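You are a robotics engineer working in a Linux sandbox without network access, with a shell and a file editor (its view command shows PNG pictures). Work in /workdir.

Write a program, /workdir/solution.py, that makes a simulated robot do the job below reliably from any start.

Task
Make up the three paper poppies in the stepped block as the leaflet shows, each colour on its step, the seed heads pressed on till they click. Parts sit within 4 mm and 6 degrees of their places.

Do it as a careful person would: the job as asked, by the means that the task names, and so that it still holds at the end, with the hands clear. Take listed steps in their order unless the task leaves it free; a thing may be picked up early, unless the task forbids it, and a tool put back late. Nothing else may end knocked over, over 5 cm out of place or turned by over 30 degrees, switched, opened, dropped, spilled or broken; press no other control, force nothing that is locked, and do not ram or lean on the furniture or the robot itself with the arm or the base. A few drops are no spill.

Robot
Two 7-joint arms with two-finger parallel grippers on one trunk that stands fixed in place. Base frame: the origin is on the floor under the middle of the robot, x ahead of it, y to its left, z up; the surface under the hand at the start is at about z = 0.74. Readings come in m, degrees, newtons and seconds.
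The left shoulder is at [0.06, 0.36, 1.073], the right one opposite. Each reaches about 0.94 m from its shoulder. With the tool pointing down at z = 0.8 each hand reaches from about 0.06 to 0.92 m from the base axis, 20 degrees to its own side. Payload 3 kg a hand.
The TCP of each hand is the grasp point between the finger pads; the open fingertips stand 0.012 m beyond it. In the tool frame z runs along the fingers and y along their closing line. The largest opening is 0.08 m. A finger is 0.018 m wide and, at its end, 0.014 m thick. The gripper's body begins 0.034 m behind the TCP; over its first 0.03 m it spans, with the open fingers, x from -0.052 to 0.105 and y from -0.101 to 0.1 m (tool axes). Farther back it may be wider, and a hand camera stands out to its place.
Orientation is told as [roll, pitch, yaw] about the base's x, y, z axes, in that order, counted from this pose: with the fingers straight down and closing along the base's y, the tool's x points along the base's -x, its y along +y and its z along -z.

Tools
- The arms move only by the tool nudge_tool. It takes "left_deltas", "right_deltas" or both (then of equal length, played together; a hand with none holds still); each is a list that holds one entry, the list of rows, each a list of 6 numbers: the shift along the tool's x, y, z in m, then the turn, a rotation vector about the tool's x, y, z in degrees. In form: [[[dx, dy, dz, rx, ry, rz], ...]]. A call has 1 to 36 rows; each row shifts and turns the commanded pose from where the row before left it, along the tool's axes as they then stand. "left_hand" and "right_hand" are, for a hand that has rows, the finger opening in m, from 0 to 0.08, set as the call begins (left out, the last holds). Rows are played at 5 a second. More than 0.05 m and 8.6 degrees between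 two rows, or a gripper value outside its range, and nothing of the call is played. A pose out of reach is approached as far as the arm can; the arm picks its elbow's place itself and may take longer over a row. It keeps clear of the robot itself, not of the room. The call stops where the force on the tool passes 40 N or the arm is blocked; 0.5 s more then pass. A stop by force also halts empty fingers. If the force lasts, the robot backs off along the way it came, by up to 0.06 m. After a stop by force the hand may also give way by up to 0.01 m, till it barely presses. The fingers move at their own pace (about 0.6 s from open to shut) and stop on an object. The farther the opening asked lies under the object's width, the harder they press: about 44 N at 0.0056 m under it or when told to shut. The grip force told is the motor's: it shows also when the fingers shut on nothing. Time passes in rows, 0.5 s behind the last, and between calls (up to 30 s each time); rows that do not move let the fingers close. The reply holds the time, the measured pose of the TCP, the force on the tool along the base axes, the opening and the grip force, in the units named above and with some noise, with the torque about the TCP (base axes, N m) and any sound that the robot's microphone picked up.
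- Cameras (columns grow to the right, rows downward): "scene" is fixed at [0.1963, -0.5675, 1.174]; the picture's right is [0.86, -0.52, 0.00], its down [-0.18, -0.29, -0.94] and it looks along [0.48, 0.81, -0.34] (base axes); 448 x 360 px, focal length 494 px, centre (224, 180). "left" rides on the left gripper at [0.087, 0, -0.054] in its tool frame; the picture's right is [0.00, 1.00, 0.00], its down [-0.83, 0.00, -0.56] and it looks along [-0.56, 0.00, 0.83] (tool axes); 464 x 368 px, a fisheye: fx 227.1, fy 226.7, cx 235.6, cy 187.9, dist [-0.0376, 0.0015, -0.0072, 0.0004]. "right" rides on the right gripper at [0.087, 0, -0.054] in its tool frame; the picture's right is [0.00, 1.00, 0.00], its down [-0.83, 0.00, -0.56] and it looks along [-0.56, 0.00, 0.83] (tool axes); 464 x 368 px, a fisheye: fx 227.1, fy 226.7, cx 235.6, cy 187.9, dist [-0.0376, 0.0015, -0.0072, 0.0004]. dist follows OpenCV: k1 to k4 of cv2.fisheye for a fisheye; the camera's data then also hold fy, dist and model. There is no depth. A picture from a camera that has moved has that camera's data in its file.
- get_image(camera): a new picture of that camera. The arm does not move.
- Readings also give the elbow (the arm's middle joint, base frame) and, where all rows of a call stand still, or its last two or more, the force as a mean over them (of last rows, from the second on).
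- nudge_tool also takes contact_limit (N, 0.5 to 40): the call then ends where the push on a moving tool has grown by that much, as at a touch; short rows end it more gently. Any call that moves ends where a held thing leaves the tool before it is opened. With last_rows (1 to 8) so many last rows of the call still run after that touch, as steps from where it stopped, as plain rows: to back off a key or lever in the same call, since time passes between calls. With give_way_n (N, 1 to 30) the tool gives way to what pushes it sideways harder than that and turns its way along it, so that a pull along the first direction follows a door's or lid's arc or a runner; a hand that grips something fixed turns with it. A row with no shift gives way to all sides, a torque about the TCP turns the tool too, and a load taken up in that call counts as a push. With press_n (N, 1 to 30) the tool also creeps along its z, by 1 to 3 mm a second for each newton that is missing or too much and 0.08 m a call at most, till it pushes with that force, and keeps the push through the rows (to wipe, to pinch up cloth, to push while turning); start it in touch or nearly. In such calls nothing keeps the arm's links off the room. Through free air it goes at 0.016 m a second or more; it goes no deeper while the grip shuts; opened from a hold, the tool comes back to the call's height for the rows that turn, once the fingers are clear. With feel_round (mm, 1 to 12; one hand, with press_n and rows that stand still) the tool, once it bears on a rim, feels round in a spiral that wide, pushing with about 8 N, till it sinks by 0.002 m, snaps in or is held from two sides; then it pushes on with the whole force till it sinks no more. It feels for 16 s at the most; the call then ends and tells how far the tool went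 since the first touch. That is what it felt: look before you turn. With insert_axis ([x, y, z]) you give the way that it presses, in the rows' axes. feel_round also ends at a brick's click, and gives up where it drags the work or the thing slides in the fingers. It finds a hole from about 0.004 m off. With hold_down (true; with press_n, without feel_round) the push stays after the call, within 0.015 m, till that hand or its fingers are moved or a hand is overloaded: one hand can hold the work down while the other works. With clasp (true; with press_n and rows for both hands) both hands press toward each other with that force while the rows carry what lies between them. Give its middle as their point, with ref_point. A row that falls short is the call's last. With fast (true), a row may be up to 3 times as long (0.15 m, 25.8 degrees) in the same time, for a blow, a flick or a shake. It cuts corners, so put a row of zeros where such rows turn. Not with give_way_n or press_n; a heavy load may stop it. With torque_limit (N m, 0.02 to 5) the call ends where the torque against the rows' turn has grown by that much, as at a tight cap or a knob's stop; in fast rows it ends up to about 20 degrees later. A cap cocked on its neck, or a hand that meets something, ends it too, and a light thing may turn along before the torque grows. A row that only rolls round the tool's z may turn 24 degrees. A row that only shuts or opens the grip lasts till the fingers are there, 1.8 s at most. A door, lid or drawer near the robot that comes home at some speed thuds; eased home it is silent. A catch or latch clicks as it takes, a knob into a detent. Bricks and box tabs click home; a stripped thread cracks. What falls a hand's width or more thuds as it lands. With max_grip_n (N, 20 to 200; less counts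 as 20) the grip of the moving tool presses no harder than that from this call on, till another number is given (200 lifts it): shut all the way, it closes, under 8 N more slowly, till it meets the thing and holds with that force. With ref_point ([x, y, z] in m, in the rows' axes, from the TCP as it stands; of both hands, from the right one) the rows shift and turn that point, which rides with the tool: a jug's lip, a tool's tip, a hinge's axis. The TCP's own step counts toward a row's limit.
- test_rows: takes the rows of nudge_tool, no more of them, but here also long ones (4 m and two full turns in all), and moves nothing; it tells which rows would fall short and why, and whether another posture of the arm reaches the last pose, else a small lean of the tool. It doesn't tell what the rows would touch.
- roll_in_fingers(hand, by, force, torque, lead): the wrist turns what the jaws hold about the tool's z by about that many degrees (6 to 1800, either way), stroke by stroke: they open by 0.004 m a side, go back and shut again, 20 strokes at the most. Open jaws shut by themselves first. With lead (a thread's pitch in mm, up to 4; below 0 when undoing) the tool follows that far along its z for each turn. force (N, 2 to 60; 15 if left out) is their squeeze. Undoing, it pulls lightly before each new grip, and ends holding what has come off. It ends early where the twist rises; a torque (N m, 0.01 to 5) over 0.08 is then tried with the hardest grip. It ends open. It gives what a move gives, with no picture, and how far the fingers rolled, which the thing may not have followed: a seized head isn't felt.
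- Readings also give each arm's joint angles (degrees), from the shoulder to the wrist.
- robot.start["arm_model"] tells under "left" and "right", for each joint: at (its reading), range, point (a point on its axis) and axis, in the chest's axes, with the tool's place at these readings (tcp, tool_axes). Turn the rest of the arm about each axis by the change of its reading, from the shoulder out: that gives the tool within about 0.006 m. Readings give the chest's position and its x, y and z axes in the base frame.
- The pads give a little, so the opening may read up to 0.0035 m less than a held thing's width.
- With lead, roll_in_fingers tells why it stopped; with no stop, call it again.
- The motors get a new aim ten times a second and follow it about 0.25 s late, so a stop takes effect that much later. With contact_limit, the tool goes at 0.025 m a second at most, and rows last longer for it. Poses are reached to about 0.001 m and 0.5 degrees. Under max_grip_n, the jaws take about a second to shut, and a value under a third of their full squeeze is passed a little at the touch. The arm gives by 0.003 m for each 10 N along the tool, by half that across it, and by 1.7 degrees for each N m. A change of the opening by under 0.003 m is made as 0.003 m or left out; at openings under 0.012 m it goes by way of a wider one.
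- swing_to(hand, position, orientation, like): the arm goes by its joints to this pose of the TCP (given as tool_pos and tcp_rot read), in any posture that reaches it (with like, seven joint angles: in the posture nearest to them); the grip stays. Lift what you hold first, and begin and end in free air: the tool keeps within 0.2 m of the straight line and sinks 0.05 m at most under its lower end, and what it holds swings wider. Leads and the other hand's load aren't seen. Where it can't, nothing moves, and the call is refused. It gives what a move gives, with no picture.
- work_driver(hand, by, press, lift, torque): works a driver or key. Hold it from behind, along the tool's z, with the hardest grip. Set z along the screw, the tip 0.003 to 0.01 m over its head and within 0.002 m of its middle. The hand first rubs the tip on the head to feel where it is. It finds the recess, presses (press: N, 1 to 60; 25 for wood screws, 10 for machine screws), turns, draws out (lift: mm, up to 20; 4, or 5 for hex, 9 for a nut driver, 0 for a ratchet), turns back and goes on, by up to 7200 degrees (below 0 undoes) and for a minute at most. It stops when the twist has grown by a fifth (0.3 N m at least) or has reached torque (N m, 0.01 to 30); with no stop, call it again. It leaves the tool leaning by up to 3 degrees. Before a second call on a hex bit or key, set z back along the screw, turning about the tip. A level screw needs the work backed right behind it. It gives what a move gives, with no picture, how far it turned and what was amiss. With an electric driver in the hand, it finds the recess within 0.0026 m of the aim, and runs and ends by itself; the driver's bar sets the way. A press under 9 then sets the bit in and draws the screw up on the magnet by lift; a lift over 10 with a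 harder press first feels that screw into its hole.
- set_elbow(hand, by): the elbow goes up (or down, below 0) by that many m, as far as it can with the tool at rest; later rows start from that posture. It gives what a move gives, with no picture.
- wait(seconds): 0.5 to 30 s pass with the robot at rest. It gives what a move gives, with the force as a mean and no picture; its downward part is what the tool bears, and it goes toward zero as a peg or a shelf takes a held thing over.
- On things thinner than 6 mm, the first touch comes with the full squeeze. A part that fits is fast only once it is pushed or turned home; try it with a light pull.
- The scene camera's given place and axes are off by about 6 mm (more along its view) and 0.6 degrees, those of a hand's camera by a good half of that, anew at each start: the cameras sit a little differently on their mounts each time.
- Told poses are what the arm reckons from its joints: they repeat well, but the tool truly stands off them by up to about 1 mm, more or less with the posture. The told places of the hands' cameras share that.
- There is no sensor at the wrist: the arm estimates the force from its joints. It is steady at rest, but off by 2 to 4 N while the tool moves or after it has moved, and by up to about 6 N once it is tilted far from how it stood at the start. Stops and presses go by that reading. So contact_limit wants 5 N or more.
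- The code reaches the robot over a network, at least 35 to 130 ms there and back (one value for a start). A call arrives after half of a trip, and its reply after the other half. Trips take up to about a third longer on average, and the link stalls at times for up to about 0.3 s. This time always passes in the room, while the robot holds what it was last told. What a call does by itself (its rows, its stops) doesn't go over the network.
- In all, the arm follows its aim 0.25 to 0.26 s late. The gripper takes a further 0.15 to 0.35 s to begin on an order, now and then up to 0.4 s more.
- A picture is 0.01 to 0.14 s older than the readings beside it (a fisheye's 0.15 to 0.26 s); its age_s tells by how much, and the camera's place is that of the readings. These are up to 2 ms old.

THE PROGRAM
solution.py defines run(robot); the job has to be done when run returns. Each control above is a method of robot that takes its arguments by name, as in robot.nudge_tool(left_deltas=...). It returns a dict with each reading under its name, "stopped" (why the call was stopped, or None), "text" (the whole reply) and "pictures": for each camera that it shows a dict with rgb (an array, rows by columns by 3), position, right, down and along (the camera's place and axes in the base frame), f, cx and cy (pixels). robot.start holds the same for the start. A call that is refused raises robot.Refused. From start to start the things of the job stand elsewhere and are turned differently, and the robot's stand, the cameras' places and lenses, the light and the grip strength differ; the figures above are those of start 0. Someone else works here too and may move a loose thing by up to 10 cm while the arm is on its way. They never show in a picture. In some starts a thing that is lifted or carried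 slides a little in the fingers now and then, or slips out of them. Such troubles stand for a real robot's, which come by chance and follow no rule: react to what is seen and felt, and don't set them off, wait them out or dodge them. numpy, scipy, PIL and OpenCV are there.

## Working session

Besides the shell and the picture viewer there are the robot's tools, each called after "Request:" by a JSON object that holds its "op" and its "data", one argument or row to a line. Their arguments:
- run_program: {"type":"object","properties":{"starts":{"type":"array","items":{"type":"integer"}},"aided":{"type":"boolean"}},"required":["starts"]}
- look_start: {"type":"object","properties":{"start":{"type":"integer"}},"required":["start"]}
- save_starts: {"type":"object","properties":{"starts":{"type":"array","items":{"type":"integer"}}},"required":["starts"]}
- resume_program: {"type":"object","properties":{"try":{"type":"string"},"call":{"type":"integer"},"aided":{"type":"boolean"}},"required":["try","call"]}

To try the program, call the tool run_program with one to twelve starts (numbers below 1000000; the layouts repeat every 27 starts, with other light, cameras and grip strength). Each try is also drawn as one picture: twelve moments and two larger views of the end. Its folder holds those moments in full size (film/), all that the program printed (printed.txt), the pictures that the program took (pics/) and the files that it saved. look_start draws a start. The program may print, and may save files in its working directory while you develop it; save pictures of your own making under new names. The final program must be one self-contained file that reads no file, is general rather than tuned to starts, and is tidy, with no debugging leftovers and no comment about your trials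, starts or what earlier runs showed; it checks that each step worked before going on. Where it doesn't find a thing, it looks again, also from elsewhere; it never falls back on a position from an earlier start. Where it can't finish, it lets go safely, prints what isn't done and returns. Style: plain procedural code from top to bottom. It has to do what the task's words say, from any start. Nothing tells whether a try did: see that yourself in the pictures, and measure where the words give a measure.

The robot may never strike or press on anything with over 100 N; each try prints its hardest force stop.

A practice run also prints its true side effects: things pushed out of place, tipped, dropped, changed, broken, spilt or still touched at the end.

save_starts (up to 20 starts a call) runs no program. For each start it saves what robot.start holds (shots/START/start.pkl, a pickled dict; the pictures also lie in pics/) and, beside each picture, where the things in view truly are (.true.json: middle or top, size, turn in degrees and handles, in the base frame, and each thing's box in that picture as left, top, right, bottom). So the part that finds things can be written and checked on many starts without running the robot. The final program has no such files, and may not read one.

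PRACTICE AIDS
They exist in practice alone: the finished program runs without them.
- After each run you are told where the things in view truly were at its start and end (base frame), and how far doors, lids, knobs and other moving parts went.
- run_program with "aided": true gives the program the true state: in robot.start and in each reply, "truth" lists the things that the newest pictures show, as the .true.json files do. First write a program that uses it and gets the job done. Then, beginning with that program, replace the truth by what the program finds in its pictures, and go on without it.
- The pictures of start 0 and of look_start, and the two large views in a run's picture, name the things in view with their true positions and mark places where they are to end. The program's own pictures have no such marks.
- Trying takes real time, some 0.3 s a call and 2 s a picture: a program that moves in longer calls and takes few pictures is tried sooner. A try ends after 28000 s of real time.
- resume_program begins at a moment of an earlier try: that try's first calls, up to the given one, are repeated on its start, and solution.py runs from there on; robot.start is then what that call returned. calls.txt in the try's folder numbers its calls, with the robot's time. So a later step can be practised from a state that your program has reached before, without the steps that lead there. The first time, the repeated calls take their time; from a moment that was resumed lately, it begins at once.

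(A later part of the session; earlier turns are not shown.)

```bash
cd /workdir && cat mk.sh && wc -l dev/*.py && cat dev/p4*.py
```

```text
#!/bin/sh
cd /workdir
cat dev/p[1-9].py > solution.py
[ "$1" = final ] || cat dev/dbg.py >> solution.py
python3 -m py_compile solution.py && rm -rf __pycache__ && wc -l solution.py
   37 dev/cam.py
   79 dev/dbg.py
   32 dev/e1.py
   11 dev/e10.py
   25 dev/e11.py
   18 dev/e12.py
   33 dev/e13.py
   28 dev/e14.py
   21 dev/e17.py
   23 dev/e18.py
   21 dev/e19.py
   38 dev/e2.py
   19 dev/e20.py
   24 dev/e21.py
   26 dev/e3.py
   68 dev/e4.py
   44 dev/e5.py
    9 dev/e6.py
   12 dev/e7.py
   32 dev/e8.py
    9 dev/e9.py
   57 dev/lib0.py
  117 dev/p1.py
  243 dev/p2.py
  146 dev/p3.py
  249 dev/p4.py
  527 dev/p5.py
 1948 total
# ---------------------------------------------------------------- planning

# Heights of the part's foot over the stem's foot: where it meets its guide, where the fit gets tight,
# where it is let go and where it ends. Play: how far off it may be there. Taps: rounds, and tries in each.
# Openings: to come over the part, to grip it, the range read while holding it, to let it go on the stem.
PARTS = {
    'stem': dict(meets=0.024, tight=0.024, let_go=0.0005, seat=0, play=0.0011, taps=(4, 4), spins=range(0, 360, 15),
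                 grip=0.106, force=40, free=0.022, shut=0, holding=(0.005, 0.0095), loose=0.022),
    'collar': dict(meets=0.137, tight=0.113, let_go=0.090, seat=0.050, play=0.0005, taps=(3, 16), spins=(0, 180),
                   grip=0.014, force=20, free=0.025, shut=0, holding=(0.012, 0.020), loose=0.028),
    'large': dict(meets=0.137, tight=0.137, let_go=0.113, seat=0.112, play=0.002, taps=(2, 3), spins=range(0, 360, 72),
                  grip=0.026, force=20, free=0.026, shut=0.0395, holding=(0.033, 0.0385), loose=0.026),
    'small': dict(meets=0.137, tight=0.137, let_go=0.121, seat=0.120, play=0.002, taps=(2, 3), spins=range(36, 360, 90),
                  grip=0.025, force=20, free=0.008, shut=0.021, holding=(0.0145, 0.02), loose=0.008),
    'head': dict(meets=0.137, tight=0.137, let_go=0.131, seat=0.128, play=0.0013, taps=(4, 3), spins=range(0, 360, 15),
                 grip=0.0045, force=25, free=0.044, shut=0, holding=(0.014, 0.033), loose=0.022),
}
LEAF_YAWS = (35, -53, 20)
HEAD_TO_PRESS = frame((0, 0, 0.0305), tool_axes(0))
MARGINS = (1, 2, 4, 7)
ENOUGH, AMPLE = -12, 2.5


def facts(kind):
    return PARTS[kind.split()[0]]


def cloud(xs, ys, zs):
    return box(*(np.linspace(a, b, int(abs(b - a) / 9) + 2) for a, b in (xs, ys, zs)))


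BODY = np.vstack([cloud((-21, 21), (-102, 102), (-34, -60)), cloud((-30, 30), (-102, 102), (-75, -105)),
                  cloud((-52, -30), (-18, 18), (-40, -77)), cloud((80, 105), (-15, 15), (-45, -75)),
                  cloud((30, 100), (-12, 12), (-80, -90)), cloud((-15, 15), (-100, 90), (-145, -145)),
                  lathe(*((45, -z) for z in range(105, 200, 12)))])


def hand_points(opening):
    half = opening / MM / 2
    finger = np.vstack([cloud((-9, 9), (half, half + 14), (12, -5)), cloud((-10, 10), (half + 15, half + 22), (-11, -11)),
                        cloud((-12, 12), (half + 20, half + 30), (-18, -34))])
    return np.vstack([finger, finger * [1, -1, 1], BODY])


def forearm(hand, pose):
    """Points under the wrist and the forearm, and how much farther the arm could stretch."""
    wrist = carry(pose, [0, 0, -0.207])
    back = shoulder(hand) - wrist
    joint = wrist + 0.088 * unit(back - (back @ pose[:3, 2]) * pose[:3, 2])
    span = np.linalg.norm(shoulder(hand) - joint)
    along = min((0.393 ** 2 + span ** 2 - 0.327 ** 2) / (2 * span), 0.393)
    elbow = joint + unit(shoulder(hand) - joint) * along + UP * (0.393 ** 2 - along ** 2) ** 0.5
    axis = np.vstack([np.linspace(wrist, joint, 5), np.linspace(joint, (joint + elbow) / 2, 9)])
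    return (axis[:, None] + lathe((50, -25), (25, -52))).reshape(-1, 3), 0.719 - span


def cells(points):
    index = np.rint((points[..., :2] - GRID[0, 0]) / CELL).astype(np.int32)
    return np.clip(index, 0, np.array(GRID.shape[:2], np.int32) - 1)


def widened(heights, by):
    return cv2.dilate(heights, cv2.getStructuringElement(cv2.MORPH_ELLIPSE, (2 * by + 1, 2 * by + 1)))


def relief(things):
    """Height of these things over the table, for each cell."""
    heights = np.zeros(GRID.shape[:2], np.float32)
    for thing in things:
        for points, _ in SHAPES[thing['kind']]:
            points = carry(thing['pose'], points)
            hull = cv2.convexHull(cells(points)[:, ::-1].copy())
            heights = np.maximum(heights, cv2.fillConvexPoly(0 * heights, hull, points[:, 2].max() - TABLE))
    return heights


def unknown_things(views, known):
    """Heights up to which something else may stand: no view sees the table through there.

    What stands along the table's far side are leaflets, which lean back.
    """
    layers = np.cumprod([from_above(views, 'table', z) == 0 for z in np.arange(0.04, 0.26, 0.04)], 0).sum(0)
    layers[(widened(relief(known), 7) > 0) | (GRID[..., 0] < 0.36)] = 0
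    leaning = np.where(GRID[..., 0] > 0.83, 2.7 * CELL * np.cumsum(layers > 0, 0), np.inf)
    heights = np.where(layers > 0, np.minimum(0.04 * layers, leaning) + 0.02, 0).astype(np.float32)
    return [widened(heights, by) for by in (0, 2, 6, 11)]


def surroundings(things):
    """The relief of these things, grown by each of the margins."""
    heights = relief(things)
    return [widened(heights + (heights > 0) * np.float32(by * 1.7 * MM), by) for by in MARGINS]


def spots(hand, pose, opening):
    """Heights and cells of points all over the hand and the forearm."""
    points = np.vstack([carry(pose, hand_points(opening)), forearm(hand, pose)[0]])
    return points[:, 2] - TABLE, tuple(cells(points).T)


def crowding(job, hand, pose, opening):
    """0 where the hand is far from all unknown things, more the deeper it comes among them."""
    height, at = spots(hand, pose, opening)
    depths = [np.maximum(level[at] - height, 0) for level in job['unknown']]
    clashes = [min(depth.max() / scale, 1) for depth, scale in zip(depths, (0.02, 0.2))]
    return sum((depth > 0).mean() ** 0.5 for depth in depths) + sum(clashes)


def rate(job, hand, pose, opening, around):
    """How good a pose of the hand is: 4 with room all round, less where it is tight or awkward."""
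    slack = min(forearm(hand, pose)[1], forearm(hand, aloft(pose))[1] + 0.004)
    twist = abs(wrist_turn(hand, pose))
    if slack < 0.002 or twist > 150 or carry(pose, BODY)[:, 2].min() < TABLE + 0.005:
        return -np.inf
    height, at = spots(hand, pose, opening)
    room = sum((height > level[at]).all() for level in around)
    if not room:
        return -np.inf
    failures = sum(apart(pose, other) < 0.03 and np.linalg.norm(pose - other) < 0.9 for other in job['tried'])
    return (room - 4 * crowding(job, hand, pose, opening) - 1.5 * failures - angle(pose[:3, 2], -UP) / 40
            - (twist / 150) ** 4 - 0.004 / slack)


def seat_of(job, kind, step, height='seat', spin=0):
    """A part's pose on the stem of a step."""
    yaw = spin + (LEAF_YAWS[step] if kind == 'collar' else 0)
    return job['block'] @ frame(HOLES[step] + UP * (facts(kind)[height] - PARTS['stem']['meets']), turn('z', yaw))


def flower(job, step, kinds):
    return [{'kind': kind, 'pose': seat_of(job, kind, step)} for kind in kinds]


def recipe(step):
    return ['stem', 'collar', 'large ' + COLOURS[step], 'small ' + COLOURS[step], 'head']


def things_there(job, but_part=None, but_step=None, finished=False):
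    """What stands on the table now, or at worst once the flowers are finished."""
    things = [{'kind': 'block', 'pose': job['block']}, *job['fixtures']]
    things += [part for part in job['loose'] if part is not but_part and not (finished and part['kind'] == 'stem')]
    for step in range(3):
        if step != but_step:
            things += flower(job, step, recipe(step) if finished else job['built'][step])
    return things


def on_end(part):
    return part['kind'] == 'head' and abs(part['pose'][2, 2]) > 0.9


def grasps(part, for_building):
    """(tool pose, drawback) for the ways to grip a part; only some of them hold it as building needs."""
    kind, pose = part['kind'], part['pose']
    point, pitches = carry(pose, UP * facts(kind)['grip']), (0, 12, -12, 22, -22, 26, 30, -30, 34, 38, 45)
    yaws = np.arange(0, 360, 15)
    if kind == 'collar':
        yaws = heading(pose[:3, 0]) + np.array([0, 180, 15, 195, -15, 165])
    if kind == 'collar' and not for_building:
        for yaw in (45, 70, 90, 110, 135, 225, 250, 270, 290, 315):
            yield frame(point + UP * 0.013, tool_axes(heading(pose[:3, 0]) + yaw)), 2
    if kind == 'head' and for_building:
        yaws = [heading(pose[:3, 2])]
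    elif kind == 'head':
        point = middle(kind, pose)
        yaws = heading(pose[:3, 2]) + np.array([0, 20, -20, 90, 100, 80, 180, 200, 160, 270, 280, 260])
    if on_end(part):
        yaws, pitches = np.arange(0, 360, 15), pitches[8:]
    elif for_building and kind != 'stem':
        pitches = (0,)
    elif kind.startswith(('large', 'small')):
        pitches = pitches[:8]
    for pitch in pitches:
        lowest = TABLE + 0.002 + 0.012 * np.cos(np.radians(pitch)) + 0.009 * np.sin(np.radians(abs(pitch)))
        for yaw in yaws:
            pose = frame(point, tool_axes(yaw, pitch)) @ frame([0, 0, -0.005])
            yield shifted(pose, UP * max(lowest - pose[2, 3], 0)), np.inf if on_end(part) and for_building else 0


def picker(job, kind):
    """The builder takes parts up itself, but a head is handed to it, so that it holds the head by the top."""
    return OTHER[job['builder']] if kind == 'head' else job['builder']


def rated_grasps(job, part, around, for_building):
    """(rating, hand, tool pose) for the grasps that can be made, the best first."""
    hands = [picker(job, part['kind'])] if for_building else SIDE
    rated = [(rate(job, hand, pose, facts(part['kind'])['free'], around) - drawback, hand, pose)
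             for hand in hands for pose, drawback in grasps(part, for_building)]
    return sorted((grasp for grasp in rated if grasp[0] > ENOUGH), key=lambda grasp: -grasp[0])


def best_rating(job, part, around, for_building):
    return max([-np.inf] + [grasp[0] for grasp in rated_grasps(job, part, around, for_building)])


def best_spin(job, kind, step, held, around):
    """(rating, spin) for the best way round to put on a part that sits at `held` in the builder's hand."""
    return max((rate(job, job['builder'], seat_of(job, kind, step, 'let_go', spin) @ np.linalg.inv(held),
                     facts(kind)['loose'], around), spin) for spin in facts(kind)['spins'])


def building_grasps(job, part, step):
    """The grasps of a part, rated by how well it can be taken up and put on."""
    rated = rated_grasps(job, part, surroundings(things_there(job, part)), True)[:16]
    if part['kind'] == 'head':
        return rated
    around = surroundings(things_there(job, part, step))
    rated = [(rating - 4 + best_spin(job, part['kind'], step, np.linalg.inv(pose) @ part['pose'], around)[0], hand, pose)
             for rating, hand, pose in rated]
    return sorted((grasp for grasp in rated if grasp[0] > -np.inf), key=lambda grasp: -grasp[0])


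def should_move(job, part, its_turn):
    """Whether a part is better moved to a free spot now than taken up where it lies at its turn."""
    later = surroundings(things_there(job, part, finished=not its_turn))
    staying = best_rating(job, part, later, True)
    if part['kind'] == 'stem' or staying >= AMPLE:
        return False
    moving = best_rating(job, part, surroundings(things_there(job, part)), False)
    return moving > staying + 0.7 and (moving >= AMPLE or moving >= best_rating(job, part, later, False))


def free_spot(job, hand, part, held):
    """A tool pose that sets a held part down where it is easily taken up for building."""
    kind, resting = part['kind'], part['pose']
    now, later = (surroundings(things_there(job, part, finished=finished)) for finished in (False, True))
    taken = (later[0] > 0) | (now[0] > 0) | (job['unknown'][0] > 0) | ~job['bare']
    space = cv2.distanceTransform((~taken).astype(np.uint8), cv2.DIST_L2, 5) * CELL
    far = np.maximum(*(np.linalg.norm(GRID - shoulder(h)[:2], axis=-1) for h in (hand, picker(job, kind))))
    way = np.linalg.norm(GRID - resting[:2, 3], axis=-1)
    worth = np.where((far < 0.75) & (GRID[..., 0] > 0.36) & (space > 0.05), np.minimum(space, 0.09) - 0.03 * way, -1)
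    options = []
    for cell in np.argsort(-worth[::8, ::8], axis=None)[:25]:
        place = GRID[::8, ::8].reshape(-1, 2)[cell]
        for yaw in range(0, 360, 45):
            centre = middle(kind, resting)
            pose = frame([*place, centre[2]], turn('z', yaw)) @ frame(-centre) @ resting
            rating = rate(job, hand, pose @ np.linalg.inv(held), facts(kind)['free'], now)
            if rating > ENOUGH:
                rating = min(rating, best_rating(job, {'kind': kind, 'pose': pose}, later, True))
                options.append((rating, pose @ np.linalg.inv(held)))
        if any(rating > 3.3 for rating, _ in options):
            break
    if not options:
        raise Trouble(f'there is no free spot for the {kind}')
    return max(options, key=lambda option: option[0])[1]
```

```bash
cd /workdir && cat dev/p5.py
```

```text
# ---------------------------------------------------------------- the survey

SURVEY = {'left': [(0.42, 0.3, 0), (0.42, 0.55, 0), (0.74, 0.55, 0), (0.79, 0.42, 180), (0.78, 0.14, 180),
                   (0.7, 0.2, 0), (0.42, 0.08, 0)],
          'right': [(0.42, -0.15, 0), (0.6, 0.0, 0), (0.78, -0.12, 180), (0.74, -0.15, 0)]}
FOUND = 0.38


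def in_hand(job):
    """The held part as a thing in the room, in a list that is empty if nothing is held."""
    held = job['held']
    return [{'kind': held['kind'], 'pose': tool(job, held['hand']) @ held['pose']}] if held else []


def look_round(job, shift, sideways):
    """Views from both hands all over the table; a hand that holds a part stays that much higher."""
    views = []
    for hand, places in SURVEY.items():
        park(job, OTHER[hand])
        held = job['held'] if job['held'] and job['held']['hand'] == hand else None
        lift = facts(held['kind'])['grip'] if held else 0
        shots = []
        for x, y, yaw in places:
            axes = tool_axes(-SIDE[hand] * (yaw + (90 - yaw) * sideways))
            travel(job, hand, frame([x + shift[0] - 0.5 * lift, y + shift[1], 1.05 + lift], axes))
            shots.append((snapshot(job, hand), tool(job, hand), in_hand(job)))
        if hand not in job['mount']:
            pictures = [shot[0] for shot in shots]
            job['wood'][hand] = np.median(pictures[0]['rgb'][20:200, 90:380], (0, 1))
            job['mount'][hand], match = camera_mount(pictures, job['wood'][hand])
            if match < FOUND:
                job['mount'][hand] = CAMERA
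        views += [hide_things(view_of(job, hand, picture, pose, opening_of(job, hand)), things)
                  for picture, pose, things in shots]
    return views


def still_needed(job):
    kinds = [kind for step in range(3) for kind in recipe(step)[len(job['built'][step]):]]
    for thing in in_hand(job):
        kinds.remove(thing['kind'])
    return kinds


def without_flowers(job, views):
    built = [thing for step in range(3) for thing in flower(job, step, job['built'][step])]
    return [hide_things(view, built) for view in views]


def find_block(job, views):
    """The block's pose, or None. It is looked for first where it was, since flowers hide much of it."""
    guesses = [pose for pose, _ in detect('block', views) if pose[0, 3] > 0.35]
    if 'block' in job:
        guesses = [job['block']] + [pose for pose in guesses if apart(pose, job['block']) < 0.15]
    for guess in guesses:
        pose, match = fit_resting('block', guess, without_flowers({**job, 'block': guess}, nearest_views(views, guess)))
        if match > FOUND:
            return pose
    return None


def find_loose(job, views):
    views = without_flowers(job, views)
    needed, parts = still_needed(job), []
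    for kind in dict.fromkeys(needed):
        found = []
        for pose, match in detect(kind, views, [part['pose'] for part in job['loose'] if part['kind'] == kind]):
            if match > FOUND and all(apart(pose, other) > 0.015 for other in found):
                found.append(pose)
        parts += [{'kind': kind, 'pose': pose} for pose in found[:needed.count(kind)]]
    return parts


def survey(job):
    """Finds the block, the loose parts and what else is in the way; looks from elsewhere while some are missing."""
    views = []
    for shift, sideways in (((0, 0), 0), ((-0.06, -0.05), 0.5), ((-0.03, 0.05), 1)):
        views += look_round(job, shift, sideways)
        block = find_block(job, views)
        if block is not None:
            job['block'] = block
            job['loose'] = find_loose(job, views)
            if len(job['loose']) == len(still_needed(job)):
                break
    if block is None:
        raise Trouble('the block is not to be seen')
    job.setdefault('builder', 'left' if job['block'][1, 3] > 0 else 'right')
    stems = sorted((part['pose'][:3, 3] for part in job['loose'] if part['kind'] == 'stem'), key=lambda foot: foot[1])
    if len(stems) == 3:
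        rack = frame([*stems[1][:2], TABLE], turn('z', heading(stems[2] - stems[0])))
        job['fixtures'] = [{'kind': 'rack', 'pose': rack}]
    job['unknown'] = unknown_things(views, things_there(job))
    job['bare'] = from_above(views, 'table', 0) > 0
    job['surveyed'] = True


# ---------------------------------------------------------------- taking parts up and setting them down

def close_look(part, views):
    """The pose of a loose part from close views."""
    kind, pose = part['kind'], part['pose']
    guesses = [pose]
    if len(views) == 1:
        guesses += resting_guesses(kind, middle(kind, pose)[:2], heading(pose[:3, 2 if kind == 'head' else 0]))
    found, match = max((fit_resting(kind, guess, views, 12) for guess in guesses), key=lambda tried: tried[1])
    if match < FOUND or np.linalg.norm(middle(kind, found) - middle(kind, pose)) > 0.015:
        raise Trouble(f'the {kind} is not where it was')
    return found


def nearest_grasp(part, like, for_building):
    return min((pose for pose, _ in grasps(part, for_building)),
               key=lambda pose: np.linalg.norm(pose[:3, :3] - like[:3, :3]))


def holds(job):
    least, most = facts(job['held']['kind'])['holding']
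    return least < opening_of(job, job['held']['hand']) < most


def check_hold(job):
    if not holds(job):
        raise Trouble(f"the {job['held']['kind']} is not in the hand")


def take_up(job, part, rated, for_building):
    """Takes a loose part with the first of the rated grasps that the arm reaches; the hand stays empty if none."""
    kind, how = part['kind'], facts(part['kind'])
    for _, hand, planned in rated[:12]:
        park(job, OTHER[hand])
        if in_reach(job, hand, planned):
            break
    else:
        return
    job['tried'].append(planned)
    travel(job, hand, shifted(planned, UP * 0.04), opening=how['free'], max_grip_n=how['force'])
    views = [look(job, hand)]
    part['pose'] = close_look(part, views)
    grasp = nearest_grasp(part, planned, for_building)
    if max(angle(grasp[:3, k], planned[:3, k]) for k in (1, 2)) > 20:
        return
    move(job, hand, shifted(grasp, UP * 0.034))
    if feel_to(job, hand, grasp) > 0.003:
        raise Trouble(f'something is in the way at the {kind}')
    views.append(look(job, hand))
    part['pose'] = close_look(part, views)
    settle(job, hand, frame(nearest_grasp(part, grasp, for_building)[:3, 3], grasp[:3, :3]))
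    width = set_fingers(job, hand, how['shut'], how['force'])
    if not how['holding'][0] < width < how['holding'][1]:
        set_fingers(job, hand, how['free'])
        raise Trouble(f'the fingers missed the {kind}')
    job['tried'].pop()
    job['loose'] = [other for other in job['loose'] if other is not part]
    job['held'] = {'kind': kind, 'hand': hand, 'pose': np.linalg.inv(tool(job, hand)) @ part['pose'],
                   'rested': part['pose'], 'taken_at': tool(job, hand), 'for_building': for_building}
    move(job, hand, shifted(tool(job, hand), UP * 0.04), step=0.01)
    check_hold(job)


def let_go(job, spot):
    """Lowers the held part till the tool is at this pose, and leaves it there."""
    hand, how = job['held']['hand'], facts(job['held']['kind'])
    park(job, OTHER[hand])
    travel(job, hand, shifted(spot, UP * 0.03))
    check_hold(job)
    if feel_to(job, hand, shifted(spot, UP * 0.001)) > 0.012:
        job['surveyed'] = False
        raise Trouble('the spot is not free')
    set_fingers(job, hand, how['free'])
    job['held'] = None
    move(job, hand, shifted(spot, UP * 0.045), step=0.015)


def set_down(job):
    """Puts the held part on a free spot; a head that stood on end is tipped, so that it comes to lie."""
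    held = job['held']
    part = {'kind': held['kind'], 'pose': held['rested']}
    if on_end(part):
        pivot = frame(middle('head', held['rested']), held['taken_at'][:3, :3])
        part['pose'] = pivot @ frame(rotation=turn('y', -55)) @ np.linalg.inv(pivot) @ held['rested']
    spot = free_spot(job, held['hand'], part, held['pose'])
    let_go(job, spot)
    part['pose'] = spot @ held['pose']
    job['loose'].append(part)
    part['pose'] = close_look(part, [look(job, held['hand'])])


def relocate(job, part):
    job['moves'][part['kind']] += 1
    take_up(job, part, rated_grasps(job, part, surroundings(things_there(job, part)), False), False)
    if job['held']:
        set_down(job)


def make_room(job, kind):
    """Moves the parts to free spots that could not be taken up well where they lie."""
    for part in list(job['loose']):
        if job['moves'][part['kind']] < 6 and should_move(job, part, part['kind'] == kind):
            relocate(job, part)


def fetch(job, kind, step):
    """Takes up the handiest part of a kind for building; if none can be taken so, moves one."""
    choices = [(part, building_grasps(job, part, step)) for part in job['loose'] if part['kind'] == kind]
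    if not choices:
        raise Trouble(f'no {kind} is to be seen')
    choices.sort(key=lambda choice: -choice[1][0][0] if choice[1] else np.inf)
    for part, rated in choices:
        pose = part['pose']
        take_up(job, part, rated, True)
        if job['held'] or part['pose'] is not pose:
            return
    if kind != 'stem':
        relocate(job, choices[0][0])


# ---------------------------------------------------------------- building

PLANTED = [(lathe((4.3, 24), (4.3, 112)), 'green'), *SHAPES['stem'][1:]]
SPIRAL = np.array([turn('z', 137.5 * k) @ [0.65 * (k % 16) ** 0.5, 0, 0] for k in range(48)])


def tipped(a, b):
    """The least rotation that brings direction a to direction b."""
    return Rotation.align_vectors([b], [a])[0].as_matrix()


def squared(kind, pose):
    """A part's pose in the hand once the pads have centred it."""
    point = carry(pose, UP * facts(kind)['grip'])
    return frame(point * [1, 0, 1], tipped(pose[:3, 2], pose[:3, 2] * [1, 0, 1])) @ frame(-point) @ pose


def measure_hold(job, views, slide=1):
    """Fits the held part in the hand's own axes: it may have slid, swung or spun between the pads."""
    held = job['held']
    kind = held['kind']
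    views = [{**view, 'pose': job['mount'][held['hand']]} for view in without_flowers(job, views)]
    last, shape = squared(kind, held['pose']), SHAPES[kind]
    grip = frame(carry(last, UP * facts(kind)['grip']))
    spins = (0,) if kind in ('stem', 'head') else (-10, 0, 10)
    twist = np.array([0.3, 1.5, max(spins) / 2])
    pose, match = fit(shape, last, views, np.array([0.3, 0.3, slide]), twist, about=grip, reach=10)
    if match < 0.5:
        guesses = [grip @ frame([0, 0, drop], turn('zy', [spin, swing])) @ np.linalg.inv(grip) @ last
                   for drop in (0, 0.004, 0.008) for swing in (-8, 0, 8) for spin in spins]
        other, better = best_fit(shape, guesses, views, np.array([1, 0.3, 2]), 2 * twist, about=grip)
        if better > match + 0.25:
            pose, match = other, better
    if match < 0.3:
        raise Trouble(f'the {kind} does not sit in the hand as it should')
    held['pose'] = pose


def hand_over(job):
    """The other hand holds the head by its black end; the builder takes it by the top."""
    taker = job['builder']
    giver = OTHER[taker]
    park(job, taker)
    travel(job, giver, frame((0.45, 0, 1.0), tool_axes(-90 * SIDE[giver], -45)))
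    check_hold(job)
    measure_hold(job, [look(job, giver)])
    head = in_hand(job)[0]['pose']
    axes = tool_axes(-90 * SIDE[taker], -45)
    grasp = frame(carry(head, HEAD_TO_PRESS[:3, 3]), tipped(axes[:, 2], -head[:3, 2]) @ axes)
    views = []
    for aside in (-0.02, 0.02):
        move(job, taker, grasp @ frame([0, aside, -0.045]), opening=0.034)
        views.append(look(job, taker))
    head, match = fit(PALE_END, head, views, 2, 0.5, about=grasp, reach=10)
    if match < 0.3:
        raise Trouble('the head is not seen in the other hand')
    grasp = frame(carry(head, HEAD_TO_PRESS[:3, 3]), grasp[:3, :3])
    settle(job, taker, grasp @ frame([0, 0, -0.018]))
    if feel_to(job, taker, grasp) > 0.003 or not 0.013 < set_fingers(job, taker, 0, 200) < 0.02:
        set_fingers(job, taker, 0.034)
        move(job, taker, grasp @ frame([0, 0, -0.08]), step=0.02)
        raise Trouble('the fingers missed the head')
    job['held'].update(hand=taker, pose=np.linalg.inv(tool(job, taker)) @ head)
    set_fingers(job, giver, 0.034)
    move(job, taker, grasp @ frame([0, 0, -0.08]), step=0.02)
    check_hold(job)
    park(job, giver)


def find_mouth(job, step, views):
    """Where the next part has to enter: the step's hole, or the tip of the stem that stands in it."""
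    built = job['built'][step]
    if not built:
        block, match = fit_resting('block', job['block'], views)
        if match > FOUND:
            job['block'] = block
            hole = frame(carry(block, HOLES[step]))
            pose, match = fit([(lathe((4.7, 0)), 'hole')], hole, views, np.array([1, 1, 0.3]), 0, reach=4)
        point = np.zeros(3)
    elif len(built) < 3:
        shape = PLANTED + [(carry(frame(UP * 0.05), SHAPES['collar'][0][0]), 'green')] * (len(built) - 1)
        pose, match = fit(shape, seat_of(job, 'stem', step), views, np.array([1.5, 1.5, 0.4]), np.array([1, 1, 0]))
        point = UP * PARTS['collar']['meets']
    else:
        guesses = [seat_of(job, built[2], step, spin=spin) for spin in (0, 24, 48)]
        pose, match = best_fit(SHAPES[built[2]][:-1], guesses, views, np.array([3, 3, 0.4]), np.array([1, 1, 20]),
                               about=frame(seat_of(job, 'head', step, 'meets')[:3, 3]))
        point = UP * (PARTS['large']['meets'] - PARTS['large']['seat'])
    if match < 0.4:
        job['surveyed'] = False
        raise Trouble(f'the {COLOURS[step]} flower is not where it was')
    return carry(pose, point)


def clicked(job):
    return any('snap' in sound or 'click' in sound for sound in job['heard'])


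def press_home(job, hand, top):
    """Presses a head on with the shut fingertips, in small steps till it clicks, and eases off."""
    touch = frame(top + UP * 0.012, tool(job, hand)[:3, :3])
    set_fingers(job, hand, 0)
    move(job, hand, shifted(touch, UP * 0.02))
    settle(job, hand, shifted(touch, UP * 0.006))
    resting = job['reply'][hand + '_contact_force'][2]

    def push(by):
        pose = tool(job, hand)
        goal = shifted(pose, [*(top[:2] - pose[:2, 3]) / 2, -by])
        play(job, hand, rows_through(hand, [pose, goal], 0.0015) + STILL * 2)
        job['aim'][hand] = tool(job, hand)
        return job['reply'][hand + '_contact_force'][2] - resting

    for _ in range(20):
        force = push(0.002)
        if clicked(job) or force > 34 or tool(job, hand)[2, 3] < touch[2, 3] - 0.008:
            break
    for _ in range(8):
        if force > 2:
            force = push(-0.004)
    move(job, hand, shifted(touch, UP * 0.035), step=0.01, opening=0.03)
    return clicked(job)


def turn_leaves(job, step):
    """Turns a collar that is on its stem the way the leaflet shows: a touch may have spun it in the fingers."""
    hand = job['held']['hand']
    collar = in_hand(job)[0]['pose']
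    miss = (heading(seat_of(job, 'collar', step)[:3, 0]) - heading(collar[:3, 0]) + 90) % 180 - 90
    if abs(miss) > 1.5:
        move(job, hand, frame(collar[:3, 3], turn('z', miss)) @ frame(-collar[:3, 3]) @ job['aim'][hand])


def check_seated(job, kind, step):
    """Makes sure from pictures that a part sits on its stem; a small cup is hidden by the large one."""
    kind, hand = recipe(step)[2] if kind.startswith('small') else kind, job['builder']
    shape = {'stem': PLANTED, 'head': PALE_END}.get(kind, SHAPES[kind])
    seat, above = seat_of(job, kind, step), job['aim'][hand]
    guesses = [seat_of(job, kind, step, spin=spin) for spin in ((0, 24, 48) if 'large' in kind else (0,))]
    for aside in (0, -0.025, 0.025):
        if aside:
            move(job, hand, above @ frame([0, aside, 0]))
        pose, match = best_fit(shape, guesses, [look(job, hand)], np.array([2, 2, 2]), np.array([2, 2, 15]))
        if match > 0.4 and np.linalg.norm(pose[:3, 3] - seat[:3, 3]) < 0.006 and angle(pose[:3, 2], UP) < 8:
            return
    raise Trouble(f'the {kind} does not sit on the {COLOURS[step]} flower')


def sight(job, step, entry, slide):
    """Measures the held part and finds its mouth, from two places over it."""
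    held = job['held']
    hand = held['hand']
    over = shifted(entry, UP * 0.026) @ np.linalg.inv(squared(held['kind'], held['pose']))
    views = []
    for aside in (-0.025, 0.025):
        go = travel if apart(tool(job, hand), over) > 0.03 or tool(job, hand)[2, 3] > CRUISE - 0.01 else move
        go(job, hand, over @ frame([0, aside, 0]))
        views.append(look(job, hand))
    check_hold(job)
    measure_hold(job, views, slide)
    return find_mouth(job, step, [hide_things(view, [{**held, 'pose': view['tool'] @ held['pose']}]) for view in views])


def foot(job):
    return in_hand(job)[0]['pose'][:3, 3]


def steer(job, point):
    """Shifts the held part's foot to a point; that may take a few goes, since the wrist sticks a little."""
    hand = job['held']['hand']
    for _ in range(3):
        if np.linalg.norm((point - foot(job)) * [1, 1, 0.3]) > 0.35 * MM:
            move(job, hand, shifted(job['aim'][hand], point - foot(job)), step=0.01)


def slip_on(job, mouth, offsets):
    """Tries to lower the held part from over its mouth to where it is let go; returns whether it got there.

    At the tight place it is only pushed 4 mm on, which the arm's give turns into a light tap if it is off.
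    The tap tells the foot's true height, and the next one is made at the next offset.
    """
    held = job['held']
    hand, how = held['hand'], facts(held['kind'])
    tight, end = (mouth + UP * (how[place] - how['meets']) for place in ('tight', 'let_go'))

    def lower_to(height):
        feel_to(job, hand, shifted(job['aim'][hand], UP * (height - foot(job)[2])))
        return foot(job)[2] - height < 0.004

    if how['tight'] < how['meets'] and not lower_to(tight[2] + 0.003):
        return False
    for offset in offsets:
        steer(job, tight + offset + UP * 0.003)
        over = job['aim'][hand]
        pushed = shifted(over, UP * (tight[2] - 0.004 - foot(job)[2]))
        stopped = play(job, hand, rows_through(hand, [over, pushed], 0.002) + STILL * 2)
        job['aim'][hand] = tool(job, hand) if stopped else pushed
        if foot(job)[2] < tight[2] - 0.002 and lower_to(end[2]):
            return True
        early = foot(job)[2] - tight[2]
        if stopped or not holds(job) or not -0.005 < early < 0.008:
            break
        held['pose'] = shifted(held['pose'], -early * UP @ tool(job, hand)[:3, :3])
        move(job, hand, shifted(over, UP * early), step=0.01)
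    return False


def put_on(job, step):
    held = job['held']
    kind, hand, how = held['kind'], held['hand'], facts(held['kind'])
    rating, spin = best_spin(job, kind, step, held['pose'], surroundings(things_there(job, but_step=step)))
    if rating == -np.inf:
        held['for_building'] = kind in ('stem', 'head')
        raise Trouble(f'the hand cannot bring the {kind} to its place')
    entry, (rounds, taps) = seat_of(job, kind, step, 'meets', spin), how['taps']
    park(job, OTHER[hand])
    job['heard'].clear()
    for k in range(rounds):
        mouth = sight(job, step, entry, 0.3 if k else 1)
        over = frame(mouth + UP * 0.003, entry[:3, :3]) @ np.linalg.inv(held['pose'])
        move(job, hand, shifted(over, UP * 0.015))
        move(job, hand, over, step=0.01)
        if slip_on(job, mouth, how['play'] * SPIRAL[k * taps:][:taps]):
            break
        move(job, hand, shifted(tool(job, hand), UP * (mouth[2] + 0.02 - foot(job)[2])), step=0.01)
    else:
        held['for_building'] = kind in ('stem', 'head')
        raise Trouble(f'the {kind} does not go on')
    check_hold(job)
    if len(job['built'][step]) < 3:
        measure_hold(job, [look(job, hand)])
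        if np.linalg.norm((foot(job) - mouth)[:2]) > 0.006:
            raise Trouble(f'the {kind} went past its place')
    if kind == 'collar':
        turn_leaves(job, step)
    set_fingers(job, hand, how['loose'])
    job['held'] = None
    move(job, hand, shifted(tool(job, hand), UP * 0.045), step=0.01)
    check_seated(job, kind, step)
    job['built'][step].append(kind)
    if kind == 'head':
        top = mouth + UP * (0.0305 + how['seat'] + 0.0015 - how['meets'])
        if not any(press_home(job, hand, top) for _ in range(2)):
            job['undone'].append(f'the head of the {COLOURS[step]} flower did not click')


def add_part(job, kind, step, ahead):
    if not job['surveyed']:
        survey(job)
    if job['held'] and not job['held']['for_building']:
        set_down(job)
    for _ in range(3):
        if not job['held'] and ahead:
            make_room(job, kind)
        if not job['held']:
            fetch(job, kind, step)
    if not job['held']:
        raise Trouble(f'no hand can get at the {kind}')
    if job['held']['hand'] != job['builder']:
        hand_over(job)
    put_on(job, step)


def recover(job):
    """Lifts the hands clear after a trouble. With nothing in hand, the table has to be looked over anew."""
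    for hand in SIDE:
        head_for(job, hand, [aloft(tool(job, hand))], 0.015)
    if job['held'] and not holds(job):
        job['held'] = None
    if not job['held']:
        job['surveyed'] = False


def build(job, kind, step):
    """Adds a part, with new attempts after troubles; returns whether it is on."""
    for attempt in range(6):
        try:
            add_part(job, kind, step, attempt < 3)
            return True
        except (Trouble, job['robot'].Refused) as trouble:
            print(f'{kind}: {trouble}')
            recover(job)
            if kind in job['built'][step]:
                job['undone'].append(f'the {kind} of the {COLOURS[step]} flower may not be home')
                return True
    return False


def clear_away(job):
    """Puts back what is still held, and takes the hands out of the way."""
    try:
        if job['held']:
            let_go(job, job['held']['taken_at'])
        for hand in SIDE:
            park(job, hand)
    except (Trouble, job['robot'].Refused) as trouble:
        job['undone'].append(f'the hands are not clear: {trouble}')


def run(robot):
    job = {'robot': robot, 'reply': robot.start, 'heard': [], 'mount': {}, 'wood': {}, 'surveyed': False,
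           'loose': [], 'fixtures': [], 'unknown': [], 'tried': [], 'held': None, 'moves': Counter(),
           'built': [[], [], []], 'undone': []}
    job['aim'] = {hand: tool(job, hand) for hand in SIDE}
    for layer, step in ((layer, step) for layer in range(5) for step in (2, 1, 0)):
        kind = recipe(step)[layer]
        if not build(job, kind, step):
            job['undone'].append(f'the {kind} of the {COLOURS[step]} flower is not on, nor what comes after it')
            break
    clear_away(job)
    print('Not done: ' + '; '.join(job['undone']) if job['undone'] else 'The three poppies are made up.')
```

```bash
cd /workdir && cat dev/p1.py dev/p3.py
```

```text
"""Makes up three paper poppies in the stepped block.

Things are found with the hand cameras, by fitting their outlines to the pictures.
Poses are 4 x 4 matrices; a part's own z runs up its axis from its foot.
"""
from collections import Counter

import cv2
import numpy as np
from scipy.spatial.transform import Rotation

MM = 0.001
TABLE = 0.74
UP = np.array([0.0, 0.0, 1.0])


# ---------------------------------------------------------------- geometry

def frame(position=(0, 0, 0), rotation=np.eye(3)):
    pose = np.eye(4)
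    pose[:3, :3], pose[:3, 3] = rotation, position
    return pose


def turn(axes, degrees):
    return Rotation.from_euler(axes, degrees, degrees=True).as_matrix()


def carry(pose, points):
    return np.asarray(points, float) @ pose[:3, :3].T + pose[:3, 3]


def shifted(pose, by):
    return frame(pose[:3, 3] + by, pose[:3, :3])


def unit(vectors):
    return vectors / (np.linalg.norm(vectors, axis=-1, keepdims=True) + 1e-12)


def heading(vector):
    return np.degrees(np.arctan2(vector[1], vector[0]))


def angle(a, b):
    return np.degrees(np.arccos(np.clip(unit(a) @ unit(b), -1, 1)))


def apart(a, b):
    """Level distance between two poses."""
    return np.linalg.norm(a[:2, 3] - b[:2, 3])


def tool_axes(yaw, pitch=0):
    """Fingers down at pitch 0; a positive pitch raises the camera's side."""
    return turn('xyz', [0, pitch, yaw]) @ np.diag([-1.0, 1.0, -1.0])


# ---------------------------------------------------------------- shapes: lists of (convex piece, colour)

def lathe(*profile):
    """Points of a turned body, from (radius, height) pairs in mm."""
    a = np.radians(np.arange(0, 360, 15))
    return np.vstack([np.c_[r * np.cos(a), r * np.sin(a), np.full(len(a), z)] for r, z in profile]) * MM


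def box(xs, ys, zs):
    return np.array([(x, y, z) for x in xs for y in ys for z in zs], float) * MM


def cup_shape(colour, petals, rim, top, belly):
    along = np.linspace(-1, 1, 9)
    a, radius = np.pi / petals * along, rim - 0.06 * rim * along ** 2 + 0.3 * along
    edge = np.c_[radius * np.cos(a), radius * np.sin(a), top - 3.9 * along ** 2 - along] * MM
    petal = np.vstack([edge, lathe((11, 0), *belly)])
    return [(petal @ turn('z', -360 / petals * (k + 0.055)), colour) for k in range(petals)] + [(lathe((2.6, 8)), 'hole')]


def pad_shape(opening):
    half = opening / MM / 2
    pad = np.vstack([box((-9, 9), (half + 0.8, half + 9.3), (-4.8,)), box((-9, 9), (half, half + 9.4), (10.1,)),
                     box((-6.5, 6.5), (half,), (1.5, 6))])
    return [(pad, 'dark'), (pad * [1, -1, 1], 'dark')]


def finger_pieces(opening):
    half = opening / MM / 2
    bend = box((-9, 9), (half + 8, half + 15), (-5,))
    knee = box((-10, 10), (half + 20, half + 28), (-18,))
    tip = np.vstack([box((-9, 9), (half, half + 14), (11,)), box((-9, 9), (half, half + 15), (-5,))])
    finger = [tip, np.vstack([bend, knee]), np.vstack([knee, box((-13, 13), (half + 14, half + 32), (-34,))])]
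    return finger + [piece * [1, -1, 1] for piece in finger]


CAMERA = frame((0.0867, 0, -0.0536), turn('y', -34.22) @ turn('z', 90))
PALM = [box((-20, 20), (y, y + 20), (-34, -45)) for y in range(-100, 100, 20)]
COLOURS = ('orange', 'yellow', 'pink')
STEP_TOPS = (54, 42, 30)
HOLES = np.array([(94 * (k - 1), 0, top) for k, top in enumerate(STEP_TOPS)]) * MM
LEAF = np.array([(x, side * y, z) for side in (1, -1) for x, y, z in
                 ((8, 3.4, 4.2), (26, 11.4, 13.4), (32, 10.4, 15.9), (38, 5.8, 18.4), (42.8, 0, 19.8))]) * MM
SHAPES = {
    'block': [(box((-141, 94 * k - 47), (-35.8, 35.8), (0, top)), 'grey') for k, top in enumerate(STEP_TOPS)]
             + [(lathe((4.7, 0)) + hole, 'hole') for hole in HOLES],
    'rack': [(box((-82, 82), (-24, 24), (0, 26)), None)],
    'stem': [(lathe((3.8, 0), (4.3, 0.5), (4.3, 112)), 'green'), (lathe((4.3, 43.5), (7.5, 48), (7.5, 50)), 'green'),
             (lathe((2.5, 112), (2.5, 137)), None)],
    'collar': [(lathe((9, 0), (9, 19.8)), 'green'), (LEAF, 'green'), (LEAF * [-1, 1, 1], 'green'),
               (lathe((4.8, 19.8)), 'hole')],
    'head': [(lathe((8.5, 0.2), (10, 9), (10.6, 18.4)), 'dark'),
             (lathe((8.8, 18.4), (8.7, 22), (8.3, 27), (7.6, 30.6)), 'pale')],
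    **{'large ' + colour: cup_shape(colour, 5, 41.3, 29, ((24, 7), (34, 16))) for colour in COLOURS},
    **{'small ' + colour: cup_shape(colour, 4, 28.3, 27, ((21, 7), (24.5, 16))) for colour in COLOURS},
}
PALE_END = SHAPES['head'][1:]


# ---------------------------------------------------------------- moving and looking

SIDE = {'left': 1, 'right': -1}
OTHER = {'left': 'right', 'right': 'left'}
CRUISE = 1.03
STILL = [[0.0] * 6]


class Trouble(Exception):
    """A step did not go as planned."""


def shoulder(hand):
    return np.array([0.06, 0.36 * SIDE[hand], 1.073])


def tool(job, hand):
    return frame(job['reply'][hand + '_tool_pos'], turn('xyz', job['reply'][hand + '_tcp_rot']) @ tool_axes(0))


def opening_of(job, hand):
    return job['reply'][hand + '_opening']


def bearing(hand, pose):
    return heading(pose[:3, 3] - shoulder(hand))


def wrist_turn(hand, pose):
    """Degrees by which the wrist is turned from the middle of its range."""
    return (heading(pose[:3, 1]) - bearing(hand, pose) + 45 * SIDE[hand] + 90) % 360 - 180


def rows_through(hand, poses, step=0.045):
    """Rows along straight lines through these poses, turning the way round that the wrist can go."""
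    path = poses[:1]
    for start, goal in zip(poses, poses[1:]):
        spin = wrist_turn(hand, goal) + bearing(hand, goal) - wrist_turn(hand, start) - bearing(hand, start)
        lean = Rotation.from_matrix((turn('z', spin) @ start[:3, :3]).T @ goal[:3, :3]).as_rotvec(degrees=True)
        shift = goal[:3, 3] - start[:3, 3]
        count = int(max(np.linalg.norm(shift) / step, (abs(spin) + np.linalg.norm(lean)) / 8)) + 1
        for t in np.arange(1, count + 1) / count:
            leaning = Rotation.from_rotvec(t * lean, degrees=True).as_matrix()
            path.append(frame(start[:3, 3] + t * shift, turn('z', t * spin) @ start[:3, :3] @ leaning))
    steps = [np.linalg.inv(a) @ b for a, b in zip(path, path[1:])]
    return [[*map(float, s[:3, 3]), *map(float, Rotation.from_matrix(s[:3, :3]).as_rotvec(degrees=True))]
            for s in steps]


def play(job, hand, rows, opening=None, **options):
    """Plays rows; returns why they were stopped, if they were."""
    if opening is not None:
        options[hand + '_hand'] = opening
    for first in range(0, len(rows), 36):
        job['reply'] = job['robot'].nudge_tool(**{hand + '_deltas': [rows[first:first + 36]]}, **options)
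        job['heard'] += [line for line in job['reply']['text'].splitlines() if line.startswith('heard')]
        if job['reply']['stopped']:
            break
    return job['reply']['stopped']


def set_fingers(job, hand, opening, force=20):
    play(job, hand, STILL * 7, opening, max_grip_n=force)
    return opening_of(job, hand)


def head_for(job, hand, poses, step, **options):
    """Goes through these poses; returns why it was stopped, and how far from the last it ended.

    Rows count from the commanded pose, which is not told: it is reckoned between the goal and the measured pose.
    """
    stopped = play(job, hand, rows_through(hand, [job['aim'][hand], *poses], step) + STILL, **options)
    goal, reached = poses[-1], tool(job, hand)
    miss = reached[:3, 3] - goal[:3, 3]
    twist = Rotation.from_matrix(reached[:3, :3] @ goal[:3, :3].T).as_rotvec()
    if stopped or np.linalg.norm(miss) > 0.004 or np.linalg.norm(twist) > 0.03:
        job['aim'][hand] = reached
    else:
        job['aim'][hand] = frame(goal[:3, 3] + 0.4 * miss, Rotation.from_rotvec(0.4 * twist).as_matrix() @ goal[:3, :3])
    return stopped, np.linalg.norm(miss)


def move(job, hand, *poses, step=0.045, **options):
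    """Moves through free air."""
    stopped, miss = head_for(job, hand, poses, step, **options)
    if stopped or miss > 0.015:
        raise Trouble(f'the {hand} hand did not get there: {stopped or "out of reach"}')
    return miss


def settle(job, hand, goal):
    for _ in range(4):
        if move(job, hand, goal, step=0.01) < 0.8 * MM:
            break


def feel_to(job, hand, goal):
    """Moves slowly till a touch, and returns how far from the goal that is. A stop that does not recur was none."""
    last = np.inf
    for limit in (6, 5, 5, 5):
        stopped, miss = head_for(job, hand, [goal], 0.004, contact_limit=limit)
        if not stopped or miss < 0.002 or last - miss < 0.002 or 'as much as was asked' not in stopped:
            break
        last = miss
        head_for(job, hand, [tool(job, hand) @ frame([0, 0, -0.001])], 0.004)
    return miss


def aloft(pose):
    return shifted(pose, UP * max(CRUISE - pose[2, 3], 0))


def travel(job, hand, goal, **options):
    """Goes up, over and down, and keeps the elbow up."""
    move(job, hand, aloft(job['aim'][hand]), aloft(goal), **options)
    if abs(job['reply'][hand + '_joint angles'][2]) > 20:
        job['reply'] = job['robot'].set_elbow(hand=hand, by=0.2)
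    if goal[2, 3] < CRUISE:
        move(job, hand, goal, **({'contact_limit': 12} if crowding(job, hand, goal, 0.03) > 0.3 else {'step': 0.03}))


def park(job, hand):
    rest = frame((0.42, 0.5 * SIDE[hand], 1.05), tool_axes(0))
    if apart(tool(job, hand), rest) > 0.02:
        travel(job, hand, rest)


def in_reach(job, hand, pose):
    rows = rows_through(hand, [tool(job, hand), aloft(tool(job, hand)), aloft(pose), pose], 1)
    return len(rows) > 36 or 'every row is in reach' in job['robot'].test_rows(**{hand + '_deltas': [rows]})


def snapshot(job, hand):
    return job['robot'].get_image(camera=hand)['pictures'][hand]


def view_of(job, hand, picture, pose, opening):
    view = make_view(picture, pose @ job['mount'][hand], job['wood'][hand])
    view['tool'] = pose
    return hide(view, finger_pieces(opening) + PALM, pose)


def look(job, hand):
    return view_of(job, hand, snapshot(job, hand), tool(job, hand), opening_of(job, hand))
```

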